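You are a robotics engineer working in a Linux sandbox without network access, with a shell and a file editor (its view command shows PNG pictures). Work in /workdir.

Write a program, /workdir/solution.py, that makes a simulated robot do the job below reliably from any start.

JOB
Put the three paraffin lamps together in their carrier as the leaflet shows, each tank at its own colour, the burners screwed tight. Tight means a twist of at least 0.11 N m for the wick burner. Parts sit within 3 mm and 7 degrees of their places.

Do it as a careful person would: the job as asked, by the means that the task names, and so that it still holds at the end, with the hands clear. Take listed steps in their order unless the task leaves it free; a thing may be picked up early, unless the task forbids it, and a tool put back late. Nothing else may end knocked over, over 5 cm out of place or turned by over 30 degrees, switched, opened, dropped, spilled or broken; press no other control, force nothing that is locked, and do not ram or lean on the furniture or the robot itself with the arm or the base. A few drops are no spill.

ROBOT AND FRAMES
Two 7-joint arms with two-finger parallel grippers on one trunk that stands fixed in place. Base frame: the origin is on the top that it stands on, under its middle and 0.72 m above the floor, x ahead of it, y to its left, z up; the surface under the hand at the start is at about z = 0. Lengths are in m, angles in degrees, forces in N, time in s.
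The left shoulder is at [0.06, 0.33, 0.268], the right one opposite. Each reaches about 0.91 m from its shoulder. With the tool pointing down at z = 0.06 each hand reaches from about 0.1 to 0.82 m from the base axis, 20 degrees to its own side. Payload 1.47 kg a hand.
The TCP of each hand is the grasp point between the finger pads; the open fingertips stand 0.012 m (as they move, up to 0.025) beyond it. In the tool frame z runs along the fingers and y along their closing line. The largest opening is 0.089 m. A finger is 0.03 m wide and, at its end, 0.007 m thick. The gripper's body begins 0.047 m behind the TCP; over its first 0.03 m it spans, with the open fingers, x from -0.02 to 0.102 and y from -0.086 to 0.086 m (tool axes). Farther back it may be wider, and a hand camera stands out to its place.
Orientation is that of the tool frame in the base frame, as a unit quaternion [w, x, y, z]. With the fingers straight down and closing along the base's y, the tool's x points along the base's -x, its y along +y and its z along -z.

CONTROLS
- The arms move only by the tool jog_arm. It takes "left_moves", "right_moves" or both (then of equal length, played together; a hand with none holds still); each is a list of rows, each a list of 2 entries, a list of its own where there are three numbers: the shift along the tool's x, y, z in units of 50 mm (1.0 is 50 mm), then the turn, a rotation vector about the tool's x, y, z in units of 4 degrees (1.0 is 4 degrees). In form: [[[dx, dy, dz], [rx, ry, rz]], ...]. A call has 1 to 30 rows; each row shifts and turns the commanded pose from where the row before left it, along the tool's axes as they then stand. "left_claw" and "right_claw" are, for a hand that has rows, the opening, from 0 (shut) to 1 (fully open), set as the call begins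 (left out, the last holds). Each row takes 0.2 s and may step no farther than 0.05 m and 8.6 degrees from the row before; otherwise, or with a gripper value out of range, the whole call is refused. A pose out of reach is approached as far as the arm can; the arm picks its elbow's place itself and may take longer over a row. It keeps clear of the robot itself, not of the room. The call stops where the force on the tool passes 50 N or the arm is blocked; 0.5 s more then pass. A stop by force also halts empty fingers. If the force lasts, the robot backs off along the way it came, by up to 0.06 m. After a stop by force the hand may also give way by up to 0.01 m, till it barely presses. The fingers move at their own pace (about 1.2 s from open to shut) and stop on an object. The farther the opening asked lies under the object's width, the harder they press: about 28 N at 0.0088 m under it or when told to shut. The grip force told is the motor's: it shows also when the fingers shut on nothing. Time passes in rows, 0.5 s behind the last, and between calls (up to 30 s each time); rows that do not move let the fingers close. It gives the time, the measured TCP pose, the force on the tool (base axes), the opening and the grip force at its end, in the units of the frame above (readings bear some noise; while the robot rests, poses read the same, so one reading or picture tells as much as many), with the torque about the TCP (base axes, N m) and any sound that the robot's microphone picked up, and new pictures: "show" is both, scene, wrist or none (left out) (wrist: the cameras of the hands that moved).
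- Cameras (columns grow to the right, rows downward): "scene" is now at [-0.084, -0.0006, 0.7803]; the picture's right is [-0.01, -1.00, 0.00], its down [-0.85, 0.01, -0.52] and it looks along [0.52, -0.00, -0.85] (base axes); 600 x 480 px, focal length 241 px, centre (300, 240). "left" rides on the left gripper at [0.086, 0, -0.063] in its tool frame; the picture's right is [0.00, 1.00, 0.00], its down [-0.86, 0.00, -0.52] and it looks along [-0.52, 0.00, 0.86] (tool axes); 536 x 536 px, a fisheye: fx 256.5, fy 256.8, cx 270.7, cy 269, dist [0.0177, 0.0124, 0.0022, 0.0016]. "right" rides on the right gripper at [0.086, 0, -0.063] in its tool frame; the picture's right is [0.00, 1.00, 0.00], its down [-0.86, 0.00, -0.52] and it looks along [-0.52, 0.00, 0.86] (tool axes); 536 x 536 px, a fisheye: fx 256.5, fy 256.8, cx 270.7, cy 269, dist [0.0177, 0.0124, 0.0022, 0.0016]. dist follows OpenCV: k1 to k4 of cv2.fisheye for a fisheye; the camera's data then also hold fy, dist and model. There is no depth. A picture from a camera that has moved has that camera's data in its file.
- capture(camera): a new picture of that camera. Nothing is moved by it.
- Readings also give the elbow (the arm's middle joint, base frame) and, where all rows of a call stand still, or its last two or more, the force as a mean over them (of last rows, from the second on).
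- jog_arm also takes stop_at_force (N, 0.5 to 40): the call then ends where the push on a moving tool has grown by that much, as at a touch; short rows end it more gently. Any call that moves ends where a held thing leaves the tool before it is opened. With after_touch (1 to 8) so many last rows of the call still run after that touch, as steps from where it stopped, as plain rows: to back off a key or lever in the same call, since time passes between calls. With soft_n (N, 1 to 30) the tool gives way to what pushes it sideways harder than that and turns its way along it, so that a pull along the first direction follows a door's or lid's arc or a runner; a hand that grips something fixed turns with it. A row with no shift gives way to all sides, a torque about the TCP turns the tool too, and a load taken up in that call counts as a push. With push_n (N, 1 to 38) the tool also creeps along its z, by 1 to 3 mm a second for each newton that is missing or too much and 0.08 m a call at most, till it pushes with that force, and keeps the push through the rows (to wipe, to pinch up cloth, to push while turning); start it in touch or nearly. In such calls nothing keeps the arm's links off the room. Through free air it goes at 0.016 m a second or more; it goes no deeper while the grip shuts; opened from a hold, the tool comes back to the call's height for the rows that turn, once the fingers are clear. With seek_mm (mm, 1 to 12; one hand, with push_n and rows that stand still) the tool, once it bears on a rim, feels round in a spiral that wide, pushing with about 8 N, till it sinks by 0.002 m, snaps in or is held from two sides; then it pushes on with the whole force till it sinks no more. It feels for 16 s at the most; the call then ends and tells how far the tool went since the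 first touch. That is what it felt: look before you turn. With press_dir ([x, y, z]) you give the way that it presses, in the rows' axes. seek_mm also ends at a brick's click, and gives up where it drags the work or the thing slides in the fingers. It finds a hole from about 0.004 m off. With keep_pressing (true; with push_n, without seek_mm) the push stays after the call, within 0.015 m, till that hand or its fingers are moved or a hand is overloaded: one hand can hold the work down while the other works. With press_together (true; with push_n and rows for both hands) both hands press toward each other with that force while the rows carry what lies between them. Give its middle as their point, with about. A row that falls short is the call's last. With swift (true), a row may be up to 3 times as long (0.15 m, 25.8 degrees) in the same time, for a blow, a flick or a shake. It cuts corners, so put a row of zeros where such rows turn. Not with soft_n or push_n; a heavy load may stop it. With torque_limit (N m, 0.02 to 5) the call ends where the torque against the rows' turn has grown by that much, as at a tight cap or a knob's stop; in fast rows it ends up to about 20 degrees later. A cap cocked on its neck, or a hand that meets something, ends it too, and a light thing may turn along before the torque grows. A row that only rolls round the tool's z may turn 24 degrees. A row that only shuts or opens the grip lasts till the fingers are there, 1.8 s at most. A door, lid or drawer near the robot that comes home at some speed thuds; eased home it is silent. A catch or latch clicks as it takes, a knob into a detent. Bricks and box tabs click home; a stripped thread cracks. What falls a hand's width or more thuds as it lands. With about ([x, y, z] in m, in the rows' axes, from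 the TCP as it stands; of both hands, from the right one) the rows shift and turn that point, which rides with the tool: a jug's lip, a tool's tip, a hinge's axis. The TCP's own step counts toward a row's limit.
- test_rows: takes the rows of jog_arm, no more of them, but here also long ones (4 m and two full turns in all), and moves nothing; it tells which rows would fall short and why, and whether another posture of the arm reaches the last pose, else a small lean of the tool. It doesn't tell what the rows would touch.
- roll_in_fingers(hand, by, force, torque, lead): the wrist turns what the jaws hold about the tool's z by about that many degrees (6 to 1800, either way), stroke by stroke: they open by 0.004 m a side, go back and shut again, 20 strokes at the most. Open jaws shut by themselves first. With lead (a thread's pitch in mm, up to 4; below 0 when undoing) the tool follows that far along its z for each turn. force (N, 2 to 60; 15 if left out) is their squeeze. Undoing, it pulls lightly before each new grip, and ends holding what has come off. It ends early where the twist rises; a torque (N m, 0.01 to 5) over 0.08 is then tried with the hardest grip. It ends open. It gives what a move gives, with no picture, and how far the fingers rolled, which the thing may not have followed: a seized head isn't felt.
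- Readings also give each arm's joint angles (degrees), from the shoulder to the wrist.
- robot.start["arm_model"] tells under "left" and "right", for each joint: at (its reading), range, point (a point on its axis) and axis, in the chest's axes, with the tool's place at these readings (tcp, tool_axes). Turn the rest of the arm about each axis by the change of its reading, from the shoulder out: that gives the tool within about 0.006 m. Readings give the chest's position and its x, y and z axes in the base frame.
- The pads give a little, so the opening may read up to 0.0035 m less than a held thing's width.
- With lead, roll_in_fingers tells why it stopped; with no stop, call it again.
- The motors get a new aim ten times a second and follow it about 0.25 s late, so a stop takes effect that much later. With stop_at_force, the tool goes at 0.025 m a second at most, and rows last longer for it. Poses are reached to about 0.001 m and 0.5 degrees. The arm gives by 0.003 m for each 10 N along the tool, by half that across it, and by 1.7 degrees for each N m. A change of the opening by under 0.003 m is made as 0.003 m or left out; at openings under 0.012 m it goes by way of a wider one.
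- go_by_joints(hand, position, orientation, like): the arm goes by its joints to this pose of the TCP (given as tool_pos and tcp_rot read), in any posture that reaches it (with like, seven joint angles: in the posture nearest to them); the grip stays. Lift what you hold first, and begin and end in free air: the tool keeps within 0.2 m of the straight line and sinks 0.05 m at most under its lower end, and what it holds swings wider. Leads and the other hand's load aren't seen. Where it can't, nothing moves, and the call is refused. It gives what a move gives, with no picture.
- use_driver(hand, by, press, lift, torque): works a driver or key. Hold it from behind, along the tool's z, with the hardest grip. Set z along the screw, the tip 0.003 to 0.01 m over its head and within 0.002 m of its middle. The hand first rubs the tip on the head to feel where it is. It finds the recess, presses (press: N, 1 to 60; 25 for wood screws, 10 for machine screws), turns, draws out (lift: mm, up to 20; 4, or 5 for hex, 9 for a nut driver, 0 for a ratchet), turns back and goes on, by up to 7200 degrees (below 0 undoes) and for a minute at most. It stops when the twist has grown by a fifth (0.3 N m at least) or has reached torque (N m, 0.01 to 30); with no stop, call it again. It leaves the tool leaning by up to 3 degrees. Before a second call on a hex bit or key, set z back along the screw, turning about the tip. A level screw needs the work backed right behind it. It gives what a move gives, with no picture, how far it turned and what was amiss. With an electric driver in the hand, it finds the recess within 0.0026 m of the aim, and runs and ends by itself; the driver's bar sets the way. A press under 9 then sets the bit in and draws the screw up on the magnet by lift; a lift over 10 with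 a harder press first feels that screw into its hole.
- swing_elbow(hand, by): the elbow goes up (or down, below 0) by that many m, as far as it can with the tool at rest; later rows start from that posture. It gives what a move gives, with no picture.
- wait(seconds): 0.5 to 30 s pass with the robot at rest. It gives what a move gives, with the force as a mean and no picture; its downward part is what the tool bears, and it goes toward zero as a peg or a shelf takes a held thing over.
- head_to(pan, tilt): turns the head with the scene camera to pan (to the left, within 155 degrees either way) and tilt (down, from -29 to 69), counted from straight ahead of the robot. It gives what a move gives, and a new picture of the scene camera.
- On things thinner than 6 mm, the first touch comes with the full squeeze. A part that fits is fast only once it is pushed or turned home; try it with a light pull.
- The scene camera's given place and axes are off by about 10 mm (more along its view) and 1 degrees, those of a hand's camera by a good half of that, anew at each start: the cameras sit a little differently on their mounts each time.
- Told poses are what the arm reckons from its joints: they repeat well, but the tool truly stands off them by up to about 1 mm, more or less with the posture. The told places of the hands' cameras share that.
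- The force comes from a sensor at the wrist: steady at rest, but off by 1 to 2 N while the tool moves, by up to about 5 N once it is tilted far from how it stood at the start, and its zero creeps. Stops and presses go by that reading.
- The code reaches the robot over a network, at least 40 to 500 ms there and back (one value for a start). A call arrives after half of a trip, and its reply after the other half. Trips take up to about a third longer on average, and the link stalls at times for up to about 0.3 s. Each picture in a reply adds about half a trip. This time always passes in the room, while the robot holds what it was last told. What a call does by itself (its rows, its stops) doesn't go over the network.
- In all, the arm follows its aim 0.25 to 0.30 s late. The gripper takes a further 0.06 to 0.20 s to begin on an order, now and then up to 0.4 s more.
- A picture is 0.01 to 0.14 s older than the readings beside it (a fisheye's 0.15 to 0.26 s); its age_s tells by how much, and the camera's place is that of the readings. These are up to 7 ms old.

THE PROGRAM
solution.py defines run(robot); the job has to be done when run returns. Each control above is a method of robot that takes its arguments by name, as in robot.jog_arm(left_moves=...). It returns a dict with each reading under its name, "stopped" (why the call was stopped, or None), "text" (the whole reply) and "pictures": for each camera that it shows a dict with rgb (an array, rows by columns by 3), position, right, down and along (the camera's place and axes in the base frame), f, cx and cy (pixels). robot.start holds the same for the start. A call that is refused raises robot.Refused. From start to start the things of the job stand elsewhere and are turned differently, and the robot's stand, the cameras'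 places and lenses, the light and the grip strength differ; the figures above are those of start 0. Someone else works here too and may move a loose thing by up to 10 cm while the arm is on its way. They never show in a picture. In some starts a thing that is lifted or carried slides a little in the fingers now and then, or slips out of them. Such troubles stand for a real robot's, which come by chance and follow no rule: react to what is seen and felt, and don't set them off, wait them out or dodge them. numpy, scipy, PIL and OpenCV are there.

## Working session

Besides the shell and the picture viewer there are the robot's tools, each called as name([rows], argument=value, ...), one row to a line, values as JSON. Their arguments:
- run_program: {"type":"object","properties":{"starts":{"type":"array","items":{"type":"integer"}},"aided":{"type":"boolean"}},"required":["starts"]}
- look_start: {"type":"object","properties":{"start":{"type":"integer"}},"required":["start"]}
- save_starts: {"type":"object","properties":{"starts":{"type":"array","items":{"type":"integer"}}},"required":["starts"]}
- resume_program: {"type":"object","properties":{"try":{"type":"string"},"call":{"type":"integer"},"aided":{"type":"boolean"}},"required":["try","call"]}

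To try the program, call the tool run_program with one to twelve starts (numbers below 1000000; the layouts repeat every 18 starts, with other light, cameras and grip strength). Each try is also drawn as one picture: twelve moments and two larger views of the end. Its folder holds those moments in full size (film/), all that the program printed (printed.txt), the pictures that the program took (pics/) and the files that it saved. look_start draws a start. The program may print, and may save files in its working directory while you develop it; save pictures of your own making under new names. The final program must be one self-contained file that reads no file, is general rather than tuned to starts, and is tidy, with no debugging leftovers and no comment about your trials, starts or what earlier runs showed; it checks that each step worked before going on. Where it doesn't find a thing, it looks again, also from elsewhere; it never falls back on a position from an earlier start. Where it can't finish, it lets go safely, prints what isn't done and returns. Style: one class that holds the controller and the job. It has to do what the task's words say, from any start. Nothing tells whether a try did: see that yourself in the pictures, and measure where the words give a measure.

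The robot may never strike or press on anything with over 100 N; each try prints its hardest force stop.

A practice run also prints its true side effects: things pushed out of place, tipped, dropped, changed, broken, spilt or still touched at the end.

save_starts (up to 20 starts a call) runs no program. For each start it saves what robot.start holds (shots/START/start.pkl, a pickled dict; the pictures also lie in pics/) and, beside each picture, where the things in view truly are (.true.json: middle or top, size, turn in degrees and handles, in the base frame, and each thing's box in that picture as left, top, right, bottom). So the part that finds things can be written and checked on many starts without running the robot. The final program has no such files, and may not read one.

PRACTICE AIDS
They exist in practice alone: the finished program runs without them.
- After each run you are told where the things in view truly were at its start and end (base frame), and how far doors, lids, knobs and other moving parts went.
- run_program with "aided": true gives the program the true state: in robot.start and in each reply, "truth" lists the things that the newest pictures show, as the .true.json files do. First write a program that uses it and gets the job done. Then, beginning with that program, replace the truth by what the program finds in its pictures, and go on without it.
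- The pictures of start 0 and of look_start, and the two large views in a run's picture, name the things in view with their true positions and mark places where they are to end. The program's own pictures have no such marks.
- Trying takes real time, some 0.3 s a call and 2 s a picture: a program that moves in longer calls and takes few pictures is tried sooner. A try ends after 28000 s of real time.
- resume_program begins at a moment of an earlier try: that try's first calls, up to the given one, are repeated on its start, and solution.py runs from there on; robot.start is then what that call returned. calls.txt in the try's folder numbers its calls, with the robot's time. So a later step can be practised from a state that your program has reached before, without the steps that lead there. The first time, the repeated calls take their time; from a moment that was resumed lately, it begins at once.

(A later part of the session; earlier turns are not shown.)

run_program(starts=[72,73,75,78,79,82,84,87,88,89,99,103], aided=true)

```text
start 72: the program ran to its end; ended at 1190 s after 436 calls; force stops 0; side effects: none; picture: runs/018_start72/film.png
truly, at the start (base frame, m): lamp carrier middle [0.26, 0.015, 0.026], turned -90.0 degrees; red lamp tank middle [0.314, 0.414, 0.031], turned -92.0 degrees; flame dome middle [0.192, -0.513, 0.013], turned -21.0 degrees; glass chimney middle [0.58, -0.29, 0.048], turned 160.0 degrees; reflector middle [0.211, -0.387, 0.055], turned -90.0 degrees; green lamp tank middle [0.462, 0.446, 0.028], turned -31.0 degrees; flame dome middle [0.433, -0.49, 0.013], turned 162.0 degrees; glass chimney middle [0.3, -0.303, 0.056], turned -90.0 degrees; reflector middle [0.299, -0.387, 0.055], turned -90.0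 degrees; blue lamp tank middle [0.182, 0.399, 0.031], turned 72.0 degrees; flame dome middle [0.311, -0.483, 0.013], turned 126.0 degrees; glass chimney middle [0.388, -0.303, 0.056], turned -90.0 degrees; reflector middle [0.387, -0.387, 0.055], turned -90.0 degrees; wick burner middle [0.221, 0.318, 0.041], turned -92.0 degrees; wick burner middle [0.305, 0.252, 0.019], turned 115.0 degrees; wick burner middle [0.403, 0.367, 0.024], turned 145.0 degrees
truly, at the end (base frame, m): lamp carrier middle [0.26, 0.015, 0.026], turned -90.0 degrees; red lamp tank middle [0.261, 0.111, 0.037], turned -90.0 degrees; flame dome middle [0.256, -0.08, 0.084], turned 81.0 degrees; glass chimney middle [0.255, -0.08, 0.119], turned -159.0 degrees; reflector middle [0.29, 0.112, 0.083], turned 90.0 degrees; green lamp tank middle [0.261, 0.016, 0.037], turned -89.0 degrees; flame dome middle [0.255, 0.016, 0.084], turned -116.0 degrees; glass chimney middle [0.256, 0.112, 0.119], turned -10.0 degrees; reflector middle [0.289, 0.016, 0.083], turned -90.0 degrees; blue lamp tank middle [0.26, -0.081, 0.037], turned -90.0 degrees; flame dome middle [0.255, 0.111, 0.084], turned -136.0 degrees; glass chimney middle [0.255, 0.016, 0.119], turned -30.0 degrees; reflector middle [0.286, -0.08, 0.083], turned -90.0 degrees; wick burner middle [0.255, -0.081, 0.063], turned -128.0 degrees; wick burner middle [0.255, 0.015, 0.063], turned 11.0 degrees; wick burner middle [0.256, 0.111, 0.063], turned 114.0 degrees
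The three lamps are put together.
real 4138 sim 1189.7 calls 436 RETAKE 123 blue burner; RETAKE 145 green burner; RETAKE 169 red burner; rim 193 dome 6; rim 197 dome 5; rim 201 dome 8; NOROUTE 232 right; NOROUTE 232 right; NOROUTE 232 right; NOROUTE 238 right; NOROUTE 240 right; NOROUTE 242 right; NOROUTE 244 right; NOROUTE 246 right; rim 287 reflector 16; rim 291 reflector 16; rim 295 reflector 18; tipped 338; RETAKE 340 green reflector; rim 368 chimney 20; rim 408 chimney 19; rim 412 chimney 20; rim 416 chimney 20; rim 420 chimney 15

start 73: the program ran to its end; ended at 1103 s after 388 calls; force stops 0; side effects: none; picture: runs/018_start73/film.png
truly, at the start (base frame, m): lamp carrier middle [0.31, -0.035, 0.026], turned -90.0 degrees; red lamp tank middle [0.491, 0.471, 0.023], turned -101.0 degrees; flame dome middle [0.599, -0.293, 0.013], turned 150.0 degrees; glass chimney middle [0.426, -0.341, 0.056], turned 165.0 degrees; reflector middle [0.261, -0.437, 0.055], turned -90.0 degrees; green lamp tank middle [0.488, 0.362, 0.029], turned 29.0 degrees; flame dome middle [0.162, -0.457, 0.013], turned 163.0 degrees; glass chimney middle [0.35, -0.353, 0.056], turned -90.0 degrees; reflector middle [0.349, -0.437, 0.055], turned -90.0 degrees; blue lamp tank middle [0.24, 0.33, 0.031], turned -28.0 degrees; flame dome middle [0.173, -0.355, 0.013], turned 162.0 degrees; glass chimney middle [0.27, -0.568, 0.048], turned 150.0 degrees; reflector middle [0.437, -0.437, 0.055], turned -90.0 degrees; wick burner middle [0.262, 0.243, 0.041], turned -90.0 degrees; wick burner middle [0.341, 0.293, 0.024], turned 66.0 degrees; wick burner middle [0.491, 0.232, 0.019], turned -129.0 degrees
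truly, at the end (base frame, m): lamp carrier middle [0.31, -0.035, 0.026], turned -90.0 degrees; red lamp tank middle [0.311, 0.061, 0.037], turned -89.0 degrees; flame dome middle [0.307, -0.034, 0.084], turned -171.0 degrees; glass chimney middle [0.307, 0.062, 0.119], turned -134.0 degrees; reflector middle [0.338, 0.062, 0.083], turned -90.0 degrees; green lamp tank middle [0.312, -0.034, 0.037], turned -90.0 degrees; flame dome middle [0.306, -0.13, 0.084], turned -137.0 degrees; glass chimney middle [0.307, -0.035, 0.119], turned -30.0 degrees; reflector middle [0.339, -0.034, 0.083], turned -91.0 degrees; blue lamp tank middle [0.311, -0.13, 0.037], turned -90.0 degrees; flame dome middle [0.306, 0.061, 0.084], turned -159.0 degrees; glass chimney middle [0.306, -0.131, 0.119], turned -149.0 degrees; reflector middle [0.339, -0.13, 0.083], turned -90.0 degrees; wick burner middle [0.306, -0.13, 0.063], turned -108.0 degrees; wick burner middle [0.306, -0.034, 0.063], turned -25.0 degrees; wick burner middle [0.306, 0.061, 0.063], turned -78.0 degrees
The three lamps are put together.
real 3834 sim 1102.8 calls 388 RETAKE 157 red burner; rim 372 chimney 18

start 75: the program ran to its end; ended at 981 s after 363 calls; force stops 0; side effects: none; picture: runs/018_start75/film.png
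truly, at the start (base frame, m): lamp carrier middle [0.26, 0.115, 0.026], turned -90.0 degrees; red lamp tank middle [0.322, 0.581, 0.027], turned -26.0 degrees; flame dome middle [0.349, 0.038, 0.013], turned 172.0 degrees; glass chimney middle [0.056, -0.22, 0.048], turned 139.0 degrees; reflector middle [0.211, -0.287, 0.055], turned -90.0 degrees; green lamp tank middle [0.449, 0.572, 0.029], turned 43.0 degrees; flame dome middle [0.465, -0.335, 0.013], turned 154.0 degrees; glass chimney middle [0.3, -0.203, 0.056], turned -90.0 degrees; reflector middle [0.299, -0.287, 0.055], turned -90.0 degrees; blue lamp tank middle [0.206, 0.567, 0.029], turned 103.0 degrees; flame dome middle [0.344, -0.068, 0.013], turned 166.0 degrees; glass chimney middle [0.455, -0.404, 0.048], turned 34.0 degrees; reflector middle [0.387, -0.287, 0.055], turned -90.0 degrees; wick burner middle [0.234, 0.4, 0.041], turned -89.0 degrees; wick burner middle [0.322, 0.401, 0.041], turned -89.0 degrees; wick burner middle [0.492, 0.401, 0.016], turned 54.0 degrees
truly, at the end (base frame, m): lamp carrier middle [0.26, 0.115, 0.026], turned -90.0 degrees; red lamp tank middle [0.262, 0.211, 0.037], turned -89.0 degrees; flame dome middle [0.256, 0.21, 0.084], turned 173.0 degrees; glass chimney middle [0.256, 0.116, 0.119], turned 99.0 degrees; reflector middle [0.289, 0.211, 0.083], turned 91.0 degrees; green lamp tank middle [0.261, 0.115, 0.037], turned -89.0 degrees; flame dome middle [0.256, 0.02, 0.084], turned -148.0 degrees; glass chimney middle [0.257, 0.211, 0.119], turned -10.0 degrees; reflector middle [0.287, 0.116, 0.083], turned -90.0 degrees; blue lamp tank middle [0.261, 0.019, 0.037], turned -89.0 degrees; flame dome middle [0.256, 0.116, 0.084], turned -174.0 degrees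; glass chimney middle [0.256, 0.02, 0.119], turned 95.0 degrees; reflector middle [0.288, 0.02, 0.083], turned -89.0 degrees; wick burner middle [0.255, 0.019, 0.063], turned -125.0 degrees; wick burner middle [0.256, 0.115, 0.063], turned -146.0 degrees; wick burner middle [0.257, 0.211, 0.063], turned 35.0 degrees
truly, parts that move: left curtain slides from 0 (shut) to 566 (open) mm: 480.9 at the start, 480.9 to 480.9 on the way, 480.9 at the end
The three lamps are put together.
real 3517 sim 980.8 calls 363 RETAKE 156 red burner; REFUSED 231 go_by_joints; rim 302 chimney 18

start 78: the program ran to its end; ended at 1221 s after 403 calls; force stops 0; side effects: none; picture: runs/018_start78/film.png
truly, at the start (base frame, m): lamp carrier middle [0.26, -0.085, 0.026], turned -90.0 degrees; red lamp tank middle [0.315, 0.325, 0.031], turned -92.0 degrees; flame dome middle [0.201, -0.644, 0.013], turned -40.0 degrees; glass chimney middle [0.119, -0.618, 0.048], turned -169.0 degrees; reflector middle [0.211, -0.487, 0.055], turned -90.0 degrees; green lamp tank middle [0.457, 0.313, 0.028], turned -26.0 degrees; flame dome middle [0.466, -0.598, 0.013], turned -36.0 degrees; glass chimney middle [0.3, -0.403, 0.056], turned -90.0 degrees; reflector middle [0.299, -0.487, 0.055], turned -90.0 degrees; blue lamp tank middle [0.227, 0.328, 0.031], turned -92.0 degrees; flame dome middle [0.349, -0.209, 0.013], turned 168.0 degrees; glass chimney middle [0.567, -0.443, 0.048], turned 47.0 degrees; reflector middle [0.387, -0.487, 0.055], turned -90.0 degrees; wick burner middle [0.223, 0.228, 0.041], turned -92.0 degrees; wick burner middle [0.372, 0.113, 0.016], turned 11.0 degrees; wick burner middle [0.399, 0.222, 0.041], turned -92.0 degrees
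truly, at the end (base frame, m): lamp carrier middle [0.26, -0.085, 0.026], turned -90.0 degrees; red lamp tank middle [0.261, 0.011, 0.037], turned -89.0 degrees; flame dome middle [0.255, -0.18, 0.084], turned 54.0 degrees; glass chimney middle [0.255, -0.18, 0.119], turned 32.0 degrees; reflector middle [0.287, 0.012, 0.083], turned -90.0 degrees; green lamp tank middle [0.26, -0.085, 0.037], turned -89.0 degrees; flame dome middle [0.255, -0.084, 0.084], turned 49.0 degrees; glass chimney middle [0.256, 0.012, 0.119], turned -9.0 degrees; reflector middle [0.287, -0.084, 0.083], turned -90.0 degrees; blue lamp tank middle [0.26, -0.18, 0.037], turned -90.0 degrees; flame dome middle [0.256, 0.012, 0.084], turned -172.0 degrees; glass chimney middle [0.255, -0.085, 0.119], turned 102.0 degrees; reflector middle [0.288, -0.181, 0.083], turned -90.0 degrees; wick burner middle [0.255, -0.085, 0.063], turned -67.0 degrees; wick burner middle [0.256, 0.011, 0.063], turned 76.0 degrees; wick burner middle [0.255, -0.18, 0.063], turned -152.0 degrees
The three lamps are put together.
real 4107 sim 1221.0 calls 403 MISSED 98 red tank; SEARCH 103 {'red tank': 1}; -> 108 {}; RETAKE 176 red burner; rim 217 dome 4; STOPPED 249 jog_arm stopped in row 5 (right hand): the held thing left the tool; the comma; LOST 250 dome; SEARCH 251 {'dome': 1}; -> 256 {}; rim 361 chimney 19; rim 365 chimney 19; rim 387 chimney 18

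start 79: the program ran to its end; ended at 1142 s after 393 calls; force stops 0; side effects: none; picture: runs/018_start79/film.png
truly, at the start (base frame, m): lamp carrier middle [0.31, -0.085, 0.026], turned -90.0 degrees; red lamp tank middle [0.387, 0.425, 0.023], turned -20.0 degrees; flame dome middle [0.357, -0.582, 0.013], turned 3.0 degrees; glass chimney middle [0.147, -0.593, 0.048], turned 3.0 degrees; reflector middle [0.261, -0.487, 0.055], turned -90.0 degrees; green lamp tank middle [0.492, 0.35, 0.029], turned 144.0 degrees; flame dome middle [0.437, -0.4, 0.021], turned -130.0 degrees; glass chimney middle [0.35, -0.403, 0.056], turned -90.0 degrees; reflector middle [0.349, -0.487, 0.055], turned -90.0 degrees; blue lamp tank middle [0.284, 0.336, 0.031], turned -170.0 degrees; flame dome middle [0.395, -0.285, 0.013], turned 83.0 degrees; glass chimney middle [0.628, -0.537, 0.048], turned 27.0 degrees; reflector middle [0.437, -0.487, 0.055], turned -90.0 degrees; wick burner middle [0.262, 0.193, 0.041], turned -90.0 degrees; wick burner middle [0.35, 0.193, 0.041], turned -90.0 degrees; wick burner middle [0.507, 0.138, 0.016], turned -32.0 degrees
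truly, at the end (base frame, m): lamp carrier middle [0.31, -0.085, 0.026], turned -91.0 degrees; red lamp tank middle [0.312, 0.011, 0.037], turned -90.0 degrees; flame dome middle [0.305, -0.181, 0.084], turned 81.0 degrees; glass chimney middle [0.304, -0.181, 0.119], turned 103.0 degrees; reflector middle [0.338, 0.012, 0.083], turned -91.0 degrees; green lamp tank middle [0.311, -0.085, 0.037], turned -90.0 degrees; flame dome middle [0.305, -0.085, 0.084], turned -70.0 degrees; glass chimney middle [0.306, 0.012, 0.119], turned -10.0 degrees; reflector middle [0.337, -0.084, 0.083], turned -90.0 degrees; blue lamp tank middle [0.31, -0.181, 0.037], turned -90.0 degrees; flame dome middle [0.306, 0.012, 0.084], turned 118.0 degrees; glass chimney middle [0.305, -0.085, 0.119], turned 85.0 degrees; reflector middle [0.336, -0.181, 0.083], turned -90.0 degrees; wick burner middle [0.305, -0.181, 0.063], turned -126.0 degrees; wick burner middle [0.306, -0.085, 0.063], turned -134.0 degrees; wick burner middle [0.306, 0.011, 0.063], turned -30.0 degrees
The three lamps are put together.
real 3775 sim 1141.3 calls 393 STOPPED 93 go_by_joints stopped (left hand): the held thing left the tool; the commanded pose ; NOROUTE 93 left; LOST 93 red tank; SEARCH 95 {'red tank': 1}; -> 99 {}; REFUSED 157 go_by_joints; swung 165 burner 2; rim 257 reflector 24; tipped 300; RETAKE 302 green reflector; STOPPED 341 jog_arm stopped in row 5 (right hand): the held thing left the tool; the comma; LOST 342 chimney; SEARCH 343 {'chimney': 1}; -> 348 {}

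start 82: the program ran to its end; ended at 1067 s after 360 calls; force stops 0; side effects: none; picture: runs/018_start82/film.png
truly, at the start (base frame, m): lamp carrier middle [0.31, 0.015, 0.026], turned -90.0 degrees; red lamp tank middle [0.374, 0.43, 0.031], turned -121.0 degrees; flame dome middle [0.41, -0.133, 0.013], turned 73.0 degrees; glass chimney middle [0.131, -0.491, 0.048], turned 144.0 degrees; reflector middle [0.261, -0.387, 0.055], turned -90.0 degrees; green lamp tank middle [0.461, 0.416, 0.031], turned -172.0 degrees; flame dome middle [0.571, -0.239, 0.013], turned 138.0 degrees; glass chimney middle [0.35, -0.303, 0.056], turned -90.0 degrees; reflector middle [0.349, -0.387, 0.055], turned -90.0 degrees; blue lamp tank middle [0.249, 0.466, 0.03], turned -125.0 degrees; flame dome middle [0.32, -0.476, 0.013], turned 169.0 degrees; glass chimney middle [0.426, -0.288, 0.056], turned 178.0 degrees; reflector middle [0.437, -0.387, 0.055], turned -90.0 degrees; wick burner middle [0.264, 0.305, 0.041], turned -89.0 degrees; wick burner middle [0.379, 0.256, 0.02], turned -25.0 degrees; wick burner middle [0.509, 0.382, 0.016], turned -157.0 degrees
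truly, at the end (base frame, m): lamp carrier middle [0.31, 0.015, 0.026], turned -90.0 degrees; red lamp tank middle [0.312, 0.11, 0.037], turned -90.0 degrees; flame dome middle [0.306, 0.111, 0.084], turned 90.0 degrees; glass chimney middle [0.305, -0.082, 0.119], turned -117.0 degrees; reflector middle [0.339, 0.11, 0.083], turned -90.0 degrees; green lamp tank middle [0.311, 0.015, 0.037], turned -89.0 degrees; flame dome middle [0.305, -0.081, 0.084], turned 178.0 degrees; glass chimney middle [0.307, 0.015, 0.119], turned -31.0 degrees; reflector middle [0.336, 0.016, 0.083], turned -89.0 degrees; blue lamp tank middle [0.31, -0.081, 0.037], turned -90.0 degrees; flame dome middle [0.306, 0.016, 0.084], turned -111.0 degrees; glass chimney middle [0.306, 0.111, 0.119], turned -142.0 degrees; reflector middle [0.337, -0.081, 0.083], turned -90.0 degrees; wick burner middle [0.305, -0.081, 0.063], turned -106.0 degrees; wick burner middle [0.306, 0.015, 0.063], turned 171.0 degrees; wick burner middle [0.306, 0.11, 0.063], turned 147.0 degrees
The three lamps are put together.
real 3715 sim 1066.9 calls 360 RETAKE 136 green burner; RETAKE 160 red burner; rim 305 chimney 19

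start 84: the program ran to its end; ended at 1112 s after 421 calls; force stops 0; side effects: none; picture: runs/018_start84/film.png
truly, at the start (base frame, m): lamp carrier middle [0.26, 0.115, 0.026], turned -90.0 degrees; red lamp tank middle [0.301, 0.496, 0.031], turned -90.0 degrees; flame dome middle [0.265, -0.145, 0.021], turned -171.0 degrees; glass chimney middle [0.555, -0.279, 0.048], turned -37.0 degrees; reflector middle [0.211, -0.287, 0.055], turned -90.0 degrees; green lamp tank middle [0.448, 0.504, 0.028], turned -22.0 degrees; flame dome middle [0.356, -0.226, 0.021], turned -127.0 degrees; glass chimney middle [0.3, -0.203, 0.056], turned -90.0 degrees; reflector middle [0.299, -0.287, 0.055], turned -90.0 degrees; blue lamp tank middle [0.199, 0.513, 0.031], turned 31.0 degrees; flame dome middle [0.179, -0.404, 0.013], turned -99.0 degrees; glass chimney middle [0.065, -0.222, 0.048], turned 175.0 degrees; reflector middle [0.387, -0.287, 0.055], turned -90.0 degrees; wick burner middle [0.2, 0.443, 0.024], turned -114.0 degrees; wick burner middle [0.294, 0.441, 0.024], turned -108.0 degrees; wick burner middle [0.454, 0.414, 0.016], turned 75.0 degrees
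truly, at the end (base frame, m): lamp carrier middle [0.26, 0.115, 0.026], turned -90.0 degrees; red lamp tank middle [0.262, 0.21, 0.037], turned -90.0 degrees; flame dome middle [0.257, 0.21, 0.084], turned -130.0 degrees; glass chimney middle [0.256, 0.019, 0.119], turned 23.0 degrees; reflector middle [0.289, 0.02, 0.083], turned 90.0 degrees; green lamp tank middle [0.262, 0.116, 0.037], turned -90.0 degrees; flame dome middle [0.257, 0.116, 0.084], turned -87.0 degrees; glass chimney middle [0.257, 0.21, 0.119], turned -5.0 degrees; reflector middle [0.289, 0.116, 0.083], turned 90.0 degrees; blue lamp tank middle [0.261, 0.02, 0.037], turned -89.0 degrees; flame dome middle [0.256, 0.02, 0.084], turned -43.0 degrees; glass chimney middle [0.258, 0.116, 0.119], turned 135.0 degrees; reflector middle [0.288, 0.21, 0.083], turned -90.0 degrees; wick burner middle [0.256, 0.019, 0.063], turned 150.0 degrees; wick burner middle [0.257, 0.116, 0.063], turned 168.0 degrees; wick burner middle [0.256, 0.21, 0.063], turned 5.0 degrees
truly, parts that move: left curtain slides from 0 (shut) to 566 (open) mm: 480.9 at the start, 480.9 to 480.9 on the way, 480.9 at the end
The three lamps are put together.
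real 4047 sim 1111.5 calls 421 STOPPED 63 jog_arm stopped in row 3 (left hand): the held thing left the tool; the comman; LOST 64 blue tank; SEARCH 65 {'blue tank': 1}; -> 70 {}; SEARCH 92 {'burner': 1}; -> 97 {}; RETAKE 191 red burner; tipped 330; RETAKE 334 red reflector

start 87: the program ran to its end; ended at 1171 s after 424 calls; force stops 0; side effects: none; picture: runs/018_start87/film.png
truly, at the start (base frame, m): lamp carrier middle [0.26, -0.185, 0.026], turned -90.0 degrees; red lamp tank middle [0.27, 0.241, 0.031], turned 51.0 degrees; flame dome middle [0.363, -0.431, 0.021], turned -110.0 degrees; glass chimney middle [0.463, -0.708, 0.048], turned -15.0 degrees; reflector middle [0.211, -0.587, 0.055], turned -90.0 degrees; green lamp tank middle [0.517, 0.169, 0.023], turned -168.0 degrees; flame dome middle [0.398, -0.706, 0.013], turned 37.0 degrees; glass chimney middle [0.3, -0.503, 0.056], turned -90.0 degrees; reflector middle [0.299, -0.587, 0.055], turned -90.0 degrees; blue lamp tank middle [0.075, 0.178, 0.023], turned -8.0 degrees; flame dome middle [0.141, -0.586, 0.013], turned 58.0 degrees; glass chimney middle [0.194, -0.674, 0.048], turned -70.0 degrees; reflector middle [0.387, -0.587, 0.055], turned -90.0 degrees; wick burner middle [0.212, 0.093, 0.041], turned -90.0 degrees; wick burner middle [0.3, 0.093, 0.041], turned -90.0 degrees; wick burner middle [0.346, 0.139, 0.024], turned -176.0 degrees
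truly, at the end (base frame, m): lamp carrier middle [0.26, -0.185, 0.026], turned -90.0 degrees; red lamp tank middle [0.261, -0.089, 0.037], turned -90.0 degrees; flame dome middle [0.256, -0.089, 0.084], turned -50.0 degrees; glass chimney middle [0.256, -0.28, 0.119], turned 6.0 degrees; reflector middle [0.291, -0.089, 0.082], turned 90.0 degrees; green lamp tank middle [0.261, -0.185, 0.037], turned -90.0 degrees; flame dome middle [0.256, -0.281, 0.084], turned 116.0 degrees; glass chimney middle [0.257, -0.089, 0.119], turned 10.0 degrees; reflector middle [0.289, -0.184, 0.083], turned -90.0 degrees; blue lamp tank middle [0.262, -0.28, 0.037], turned -90.0 degrees; flame dome middle [0.257, -0.184, 0.084], turned 157.0 degrees; glass chimney middle [0.257, -0.185, 0.119], turned 31.0 degrees; reflector middle [0.289, -0.281, 0.083], turned -90.0 degrees; wick burner middle [0.257, -0.28, 0.063], turned -108.0 degrees; wick burner middle [0.256, -0.185, 0.063], turned -130.0 degrees; wick burner middle [0.256, -0.089, 0.063], turned 52.0 degrees
The three lamps are put together.
real 3999 sim 1170.7 calls 424 RETAKE 180 red burner; tipped 300; RETAKE 304 red reflector; tipped 314; RETAKE 318 red reflector; tipped 328; RETAKE 332 red reflector; rim 377 chimney 18; rim 381 chimney 18; rim 385 chimney 19; rim 410 chimney 18

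start 88: the program ran to its end; ended at 1019 s after 300 calls; force stops 0; side effects: none; picture: runs/018_start88/film.png
truly, at the start (base frame, m): lamp carrier middle [0.31, 0.015, 0.026], turned -90.0 degrees; red lamp tank middle [0.311, 0.404, 0.031], turned -26.0 degrees; flame dome middle [0.512, -0.374, 0.013], turned -125.0 degrees; glass chimney middle [0.353, -0.233, 0.056], turned -34.0 degrees; reflector middle [0.257, -0.394, 0.055], turned -88.0 degrees; green lamp tank middle [0.457, 0.468, 0.028], turned 130.0 degrees; flame dome middle [0.406, -0.097, 0.013], turned 106.0 degrees; glass chimney middle [0.343, -0.306, 0.056], turned -88.0 degrees; reflector middle [0.345, -0.39, 0.055], turned -88.0 degrees; blue lamp tank middle [0.3, 0.519, 0.023], turned -7.0 degrees; flame dome middle [0.318, -0.42, 0.021], turned 102.0 degrees; glass chimney middle [0.586, -0.367, 0.048], turned -19.0 degrees; reflector middle [0.433, -0.387, 0.055], turned -88.0 degrees; wick burner middle [0.244, 0.342, 0.024], turned -65.0 degrees; wick burner middle [0.35, 0.293, 0.041], turned -90.0 degrees; wick burner middle [0.523, 0.346, 0.016], turned -67.0 degrees
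truly, at the end (base frame, m): lamp carrier middle [0.31, 0.015, 0.026], turned -90.0 degrees; red lamp tank middle [0.311, 0.111, 0.037], turned -89.0 degrees; flame dome middle [0.306, 0.014, 0.084], turned -65.0 degrees; glass chimney middle [0.353, -0.233, 0.056], turned -34.0 degrees; reflector middle [0.257, -0.394, 0.055], turned -88.0 degrees; green lamp tank middle [0.311, 0.015, 0.037], turned -89.0 degrees; flame dome middle [0.306, 0.111, 0.084], turned 126.0 degrees; glass chimney middle [0.343, -0.306, 0.056], turned -88.0 degrees; reflector middle [0.345, -0.39, 0.055], turned -88.0 degrees; blue lamp tank middle [0.311, -0.081, 0.037], turned -88.0 degrees; flame dome middle [0.318, -0.42, 0.021], turned 102.0 degrees; glass chimney middle [0.586, -0.367, 0.048], turned -19.0 degrees; reflector middle [0.433, -0.387, 0.055], turned -88.0 degrees; wick burner middle [0.306, 0.015, 0.063], turned 172.0 degrees; wick burner middle [0.306, -0.081, 0.063], turned -143.0 degrees; wick burner middle [0.305, 0.111, 0.063], turned 20.0 degrees
Giving up: a dome can't be put in
Not done: dome of the blue lamp, reflector of the red lamp, reflector of the green lamp, reflector of the blue lamp, chimney of the red lamp, chimney of the green lamp, chimney of the blue lamp
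real 3444 sim 1018.9 calls 300 STOPPED 60 jog_arm stopped in row 3 (left hand): the held thing left the tool; the comman; LOST 61 blue tank; SEARCH 62 {'blue tank': 1}; -> 66 {}; RETAKE 168 red burner; NOPLAN 216 dome; NOPLAN 222 dome; PUSH 222 dome; NOPLAN 222 dome; NOPLAN 227 dome; PUSH 227 dome; NOPLAN 227 dome; NOPLAN 232 dome; PUSH 232 dome; NOPLAN 232 dome; NOPLAN 237 dome; PUSH 237 dome; NOPLAN 237 dome; NOPLAN 242 dome; PUSH 242 dome; NOPLAN 242 dome; NOPLAN 247 dome; PUSH 247 dome; NOPLAN 247 dome; NOPLAN 252 dome; PUSH 252 dome; NOPLAN 252 dome; NOPLAN 257 dome; PUSH 257 dome; NOPLAN 257 dome; NOPLAN 262 dome; PUSH 262 dome; NOPLAN 262 dome; NOPLAN 267 dome; PUSH 267 dome; NOPLAN 267 dome; NOPLAN 272 dome; PUSH 272 dome; NOPLAN 272 dome; NOPLAN 277 dome; PUSH 277 dome; NOPLAN 277 dome; NOPLAN 282 dome; PUSH 282 dome; NOPLAN 282 dome; NOPLAN 287 dome; PUSH 287 dome; NOPLAN 287 dome; NOPLAN 292 dome; PUSH 292

start 89: the program ran to its end; ended at 1309 s after 545 calls; force stops 0; side effects: none; picture: runs/018_start89/film.png
truly, at the start (base frame, m): lamp carrier middle [0.31, -0.035, 0.026], turned -90.0 degrees; red lamp tank middle [0.398, 0.412, 0.028], turned -2.0 degrees; flame dome middle [0.289, -0.35, 0.021], turned -45.0 degrees; glass chimney middle [0.399, -0.15, 0.048], turned -82.0 degrees; reflector middle [0.261, -0.437, 0.055], turned -90.0 degrees; green lamp tank middle [0.511, 0.333, 0.027], turned -132.0 degrees; flame dome middle [0.175, -0.45, 0.013], turned -87.0 degrees; glass chimney middle [0.35, -0.353, 0.056], turned -90.0 degrees; reflector middle [0.349, -0.437, 0.055], turned -90.0 degrees; blue lamp tank middle [0.247, 0.419, 0.028], turned 165.0 degrees; flame dome middle [0.404, -0.295, 0.021],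 turned -42.0 degrees; glass chimney middle [0.586, -0.311, 0.021], turned -67.0 degrees; reflector middle [0.437, -0.437, 0.055], turned -90.0 degrees; wick burner middle [0.24, 0.299, 0.024], turned 54.0 degrees; wick burner middle [0.35, 0.243, 0.041], turned -90.0 degrees; wick burner middle [0.438, 0.243, 0.041], turned -90.0 degrees
truly, at the end (base frame, m): lamp carrier middle [0.31, -0.035, 0.026], turned -90.0 degrees; red lamp tank middle [0.311, 0.061, 0.037], turned -89.0 degrees; flame dome middle [0.306, -0.036, 0.084], turned 22.0 degrees; glass chimney middle [0.306, 0.062, 0.119], turned -42.0 degrees; reflector middle [0.338, 0.062, 0.083], turned -90.0 degrees; green lamp tank middle [0.311, -0.036, 0.037], turned -90.0 degrees; flame dome middle [0.306, -0.131, 0.084], turned 18.0 degrees; glass chimney middle [0.306, -0.036, 0.119], turned -30.0 degrees; reflector middle [0.338, -0.035, 0.083], turned -89.0 degrees; blue lamp tank middle [0.312, -0.131, 0.037], turned -90.0 degrees; flame dome middle [0.306, 0.062, 0.084], turned -6.0 degrees; glass chimney middle [0.306, -0.131, 0.119], turned 177.0 degrees; reflector middle [0.339, -0.131, 0.083], turned -90.0 degrees; wick burner middle [0.306, 0.061, 0.063], turned 135.0 degrees; wick burner middle [0.306, -0.131, 0.063], turned -127.0 degrees; wick burner middle [0.306, -0.036, 0.063], turned -130.0 degrees
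The three lamps are put together.
real 4382 sim 1308.8 calls 545 SEARCH 76 {'green tank': 1}; -> 80 {}; rim 327 chimney 18; rim 331 chimney 19; rim 335 chimney 18; rim 339 chimney 18; rim 343 chimney 19; PUSH 410 chimney; SEARCH 417 {'chimney': 1}; -> 423 {}; rim 454 chimney 18; tipped 468; RETAKE 484 blue reflector; tipped 499; RETAKE 499 blue reflector; rim 525 chimney 18; rim 529 chimney 18

start 99: the program ran to its end; ended at 1068 s after 387 calls; force stops 0; side effects: none; picture: runs/018_start99/film.png
truly, at the start (base frame, m): lamp carrier middle [0.31, -0.035, 0.026], turned -90.0 degrees; red lamp tank middle [0.352, 0.383, 0.031], turned -81.0 degrees; flame dome middle [0.564, -0.388, 0.013], turned 49.0 degrees; glass chimney middle [0.378, -0.234, 0.048], turned -48.0 degrees; reflector middle [0.261, -0.437, 0.055], turned -90.0 degrees; green lamp tank middle [0.502, 0.416, 0.026], turned -75.0 degrees; flame dome middle [0.195, -0.408, 0.013], turned 103.0 degrees; glass chimney middle [0.35, -0.353, 0.056], turned -90.0 degrees; reflector middle [0.349, -0.437, 0.055], turned -90.0 degrees; blue lamp tank middle [0.239, 0.372, 0.031], turned -54.0 degrees; flame dome middle [0.399, 0.015, 0.013], turned -117.0 degrees; glass chimney middle [0.26, -0.524, 0.048], turned -169.0 degrees; reflector middle [0.437, -0.437, 0.055], turned -90.0 degrees; wick burner middle [0.278, 0.27, 0.041], turned -81.0 degrees; wick burner middle [0.425, 0.179, 0.016], turned -104.0 degrees; wick burner middle [0.498, 0.277, 0.019], turned -116.0 degrees
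truly, at the end (base frame, m): lamp carrier middle [0.31, -0.035, 0.026], turned -90.0 degrees; red lamp tank middle [0.311, 0.061, 0.037], turned -90.0 degrees; flame dome middle [0.306, 0.061, 0.084], turned 129.0 degrees; glass chimney middle [0.305, 0.061, 0.119], turned -8.0 degrees; reflector middle [0.337, 0.061, 0.083], turned -91.0 degrees; green lamp tank middle [0.31, -0.035, 0.037], turned -90.0 degrees; flame dome middle [0.305, -0.035, 0.084], turned -176.0 degrees; glass chimney middle [0.305, -0.035, 0.119], turned -31.0 degrees; reflector middle [0.337, -0.036, 0.083], turned -90.0 degrees; blue lamp tank middle [0.311, -0.131, 0.037], turned -89.0 degrees; flame dome middle [0.306, -0.13, 0.084], turned -138.0 degrees; glass chimney middle [0.306, -0.131, 0.119], turned -89.0 degrees; reflector middle [0.337, -0.131, 0.083], turned -90.0 degrees; wick burner middle [0.306, -0.131, 0.063], turned -116.0 degrees; wick burner middle [0.305, -0.035, 0.063], turned -43.0 degrees; wick burner middle [0.305, 0.061, 0.063], turned -29.0 degrees
The three lamps are put together.
real 3672 sim 1067.4 calls 387 RETAKE 136 green burner; RETAKE 160 red burner; NOROUTE 202 right; rim 306 chimney 18; rim 310 chimney 19; rim 314 chimney 19; rim 318 chimney 19; rim 322 chimney 19; rim 343 chimney 18; rim 367 chimney 18; rim 371 chimney 19

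start 103: the program ran to its end; ended at 1044 s after 420 calls; force stops 0; side effects: none; picture: runs/018_start103/film.png
truly, at the start (base frame, m): lamp carrier middle [0.26, 0.115, 0.026], turned -90.0 degrees; red lamp tank middle [0.299, 0.513, 0.031], turned -92.0 degrees; flame dome middle [0.44, -0.145, 0.017], turned 89.0 degrees; glass chimney middle [0.334, -0.38, 0.048], turned 125.0 degrees; reflector middle [0.211, -0.287, 0.055], turned -90.0 degrees; green lamp tank middle [0.413, 0.486, 0.031], turned 100.0 degrees; flame dome middle [0.266, -0.102, 0.017], turned -160.0 degrees; glass chimney middle [0.3, -0.203, 0.056], turned -90.0 degrees; reflector middle [0.299, -0.287, 0.055], turned -90.0 degrees; blue lamp tank middle [0.158, 0.555, 0.029], turned 157.0 degrees; flame dome middle [0.35, -0.073, 0.013], turned 175.0 degrees; glass chimney middle [0.537, -0.214, 0.02], turned -87.0 degrees; reflector middle [0.387, -0.287, 0.055], turned -90.0 degrees; wick burner middle [0.207, 0.415, 0.041], turned -92.0 degrees; wick burner middle [0.276, 0.361, 0.019], turned 169.0 degrees; wick burner middle [0.432, 0.369, 0.019], turned -83.0 degrees
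truly, at the end (base frame, m): lamp carrier middle [0.26, 0.115, 0.026], turned -90.0 degrees; red lamp tank middle [0.26, 0.21, 0.037], turned -90.0 degrees; flame dome middle [0.255, 0.02, 0.084], turned 116.0 degrees; glass chimney middle [0.255, 0.116, 0.119], turned -114.0 degrees; reflector middle [0.287, 0.211, 0.083], turned 91.0 degrees; green lamp tank middle [0.261, 0.115, 0.037], turned -89.0 degrees; flame dome middle [0.255, 0.21, 0.084], turned -147.0 degrees; glass chimney middle [0.254, 0.21, 0.119], turned 11.0 degrees; reflector middle [0.287, 0.116, 0.083], turned -89.0 degrees; blue lamp tank middle [0.261, 0.019, 0.037], turned -89.0 degrees; flame dome middle [0.255, 0.116, 0.084], turned -166.0 degrees; glass chimney middle [0.255, 0.019, 0.119], turned -168.0 degrees; reflector middle [0.287, 0.019, 0.083], turned -89.0 degrees; wick burner middle [0.255, 0.019, 0.063], turned -150.0 degrees; wick burner middle [0.255, 0.115, 0.063], turned 57.0 degrees; wick burner middle [0.255, 0.21, 0.063], turned 18.0 degrees
truly, parts that move: left curtain slides from 0 (shut) to 566 (open) mm: 480.9 at the start, 480.9 to 480.9 on the way, 480.9 at the end
The three lamps are put together.
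real 3685 sim 1043.5 calls 420 RETAKE 126 blue burner; RETAKE 148 green burner; RETAKE 174 red burner; SEARCH 228 {'dome': 1}; -> 235 {}; REFUSED 270 go_by_joints; rim 358 chimney 19; rim 396 chimney 18; rim 400 chimney 19; rim 404 chimney 19
```

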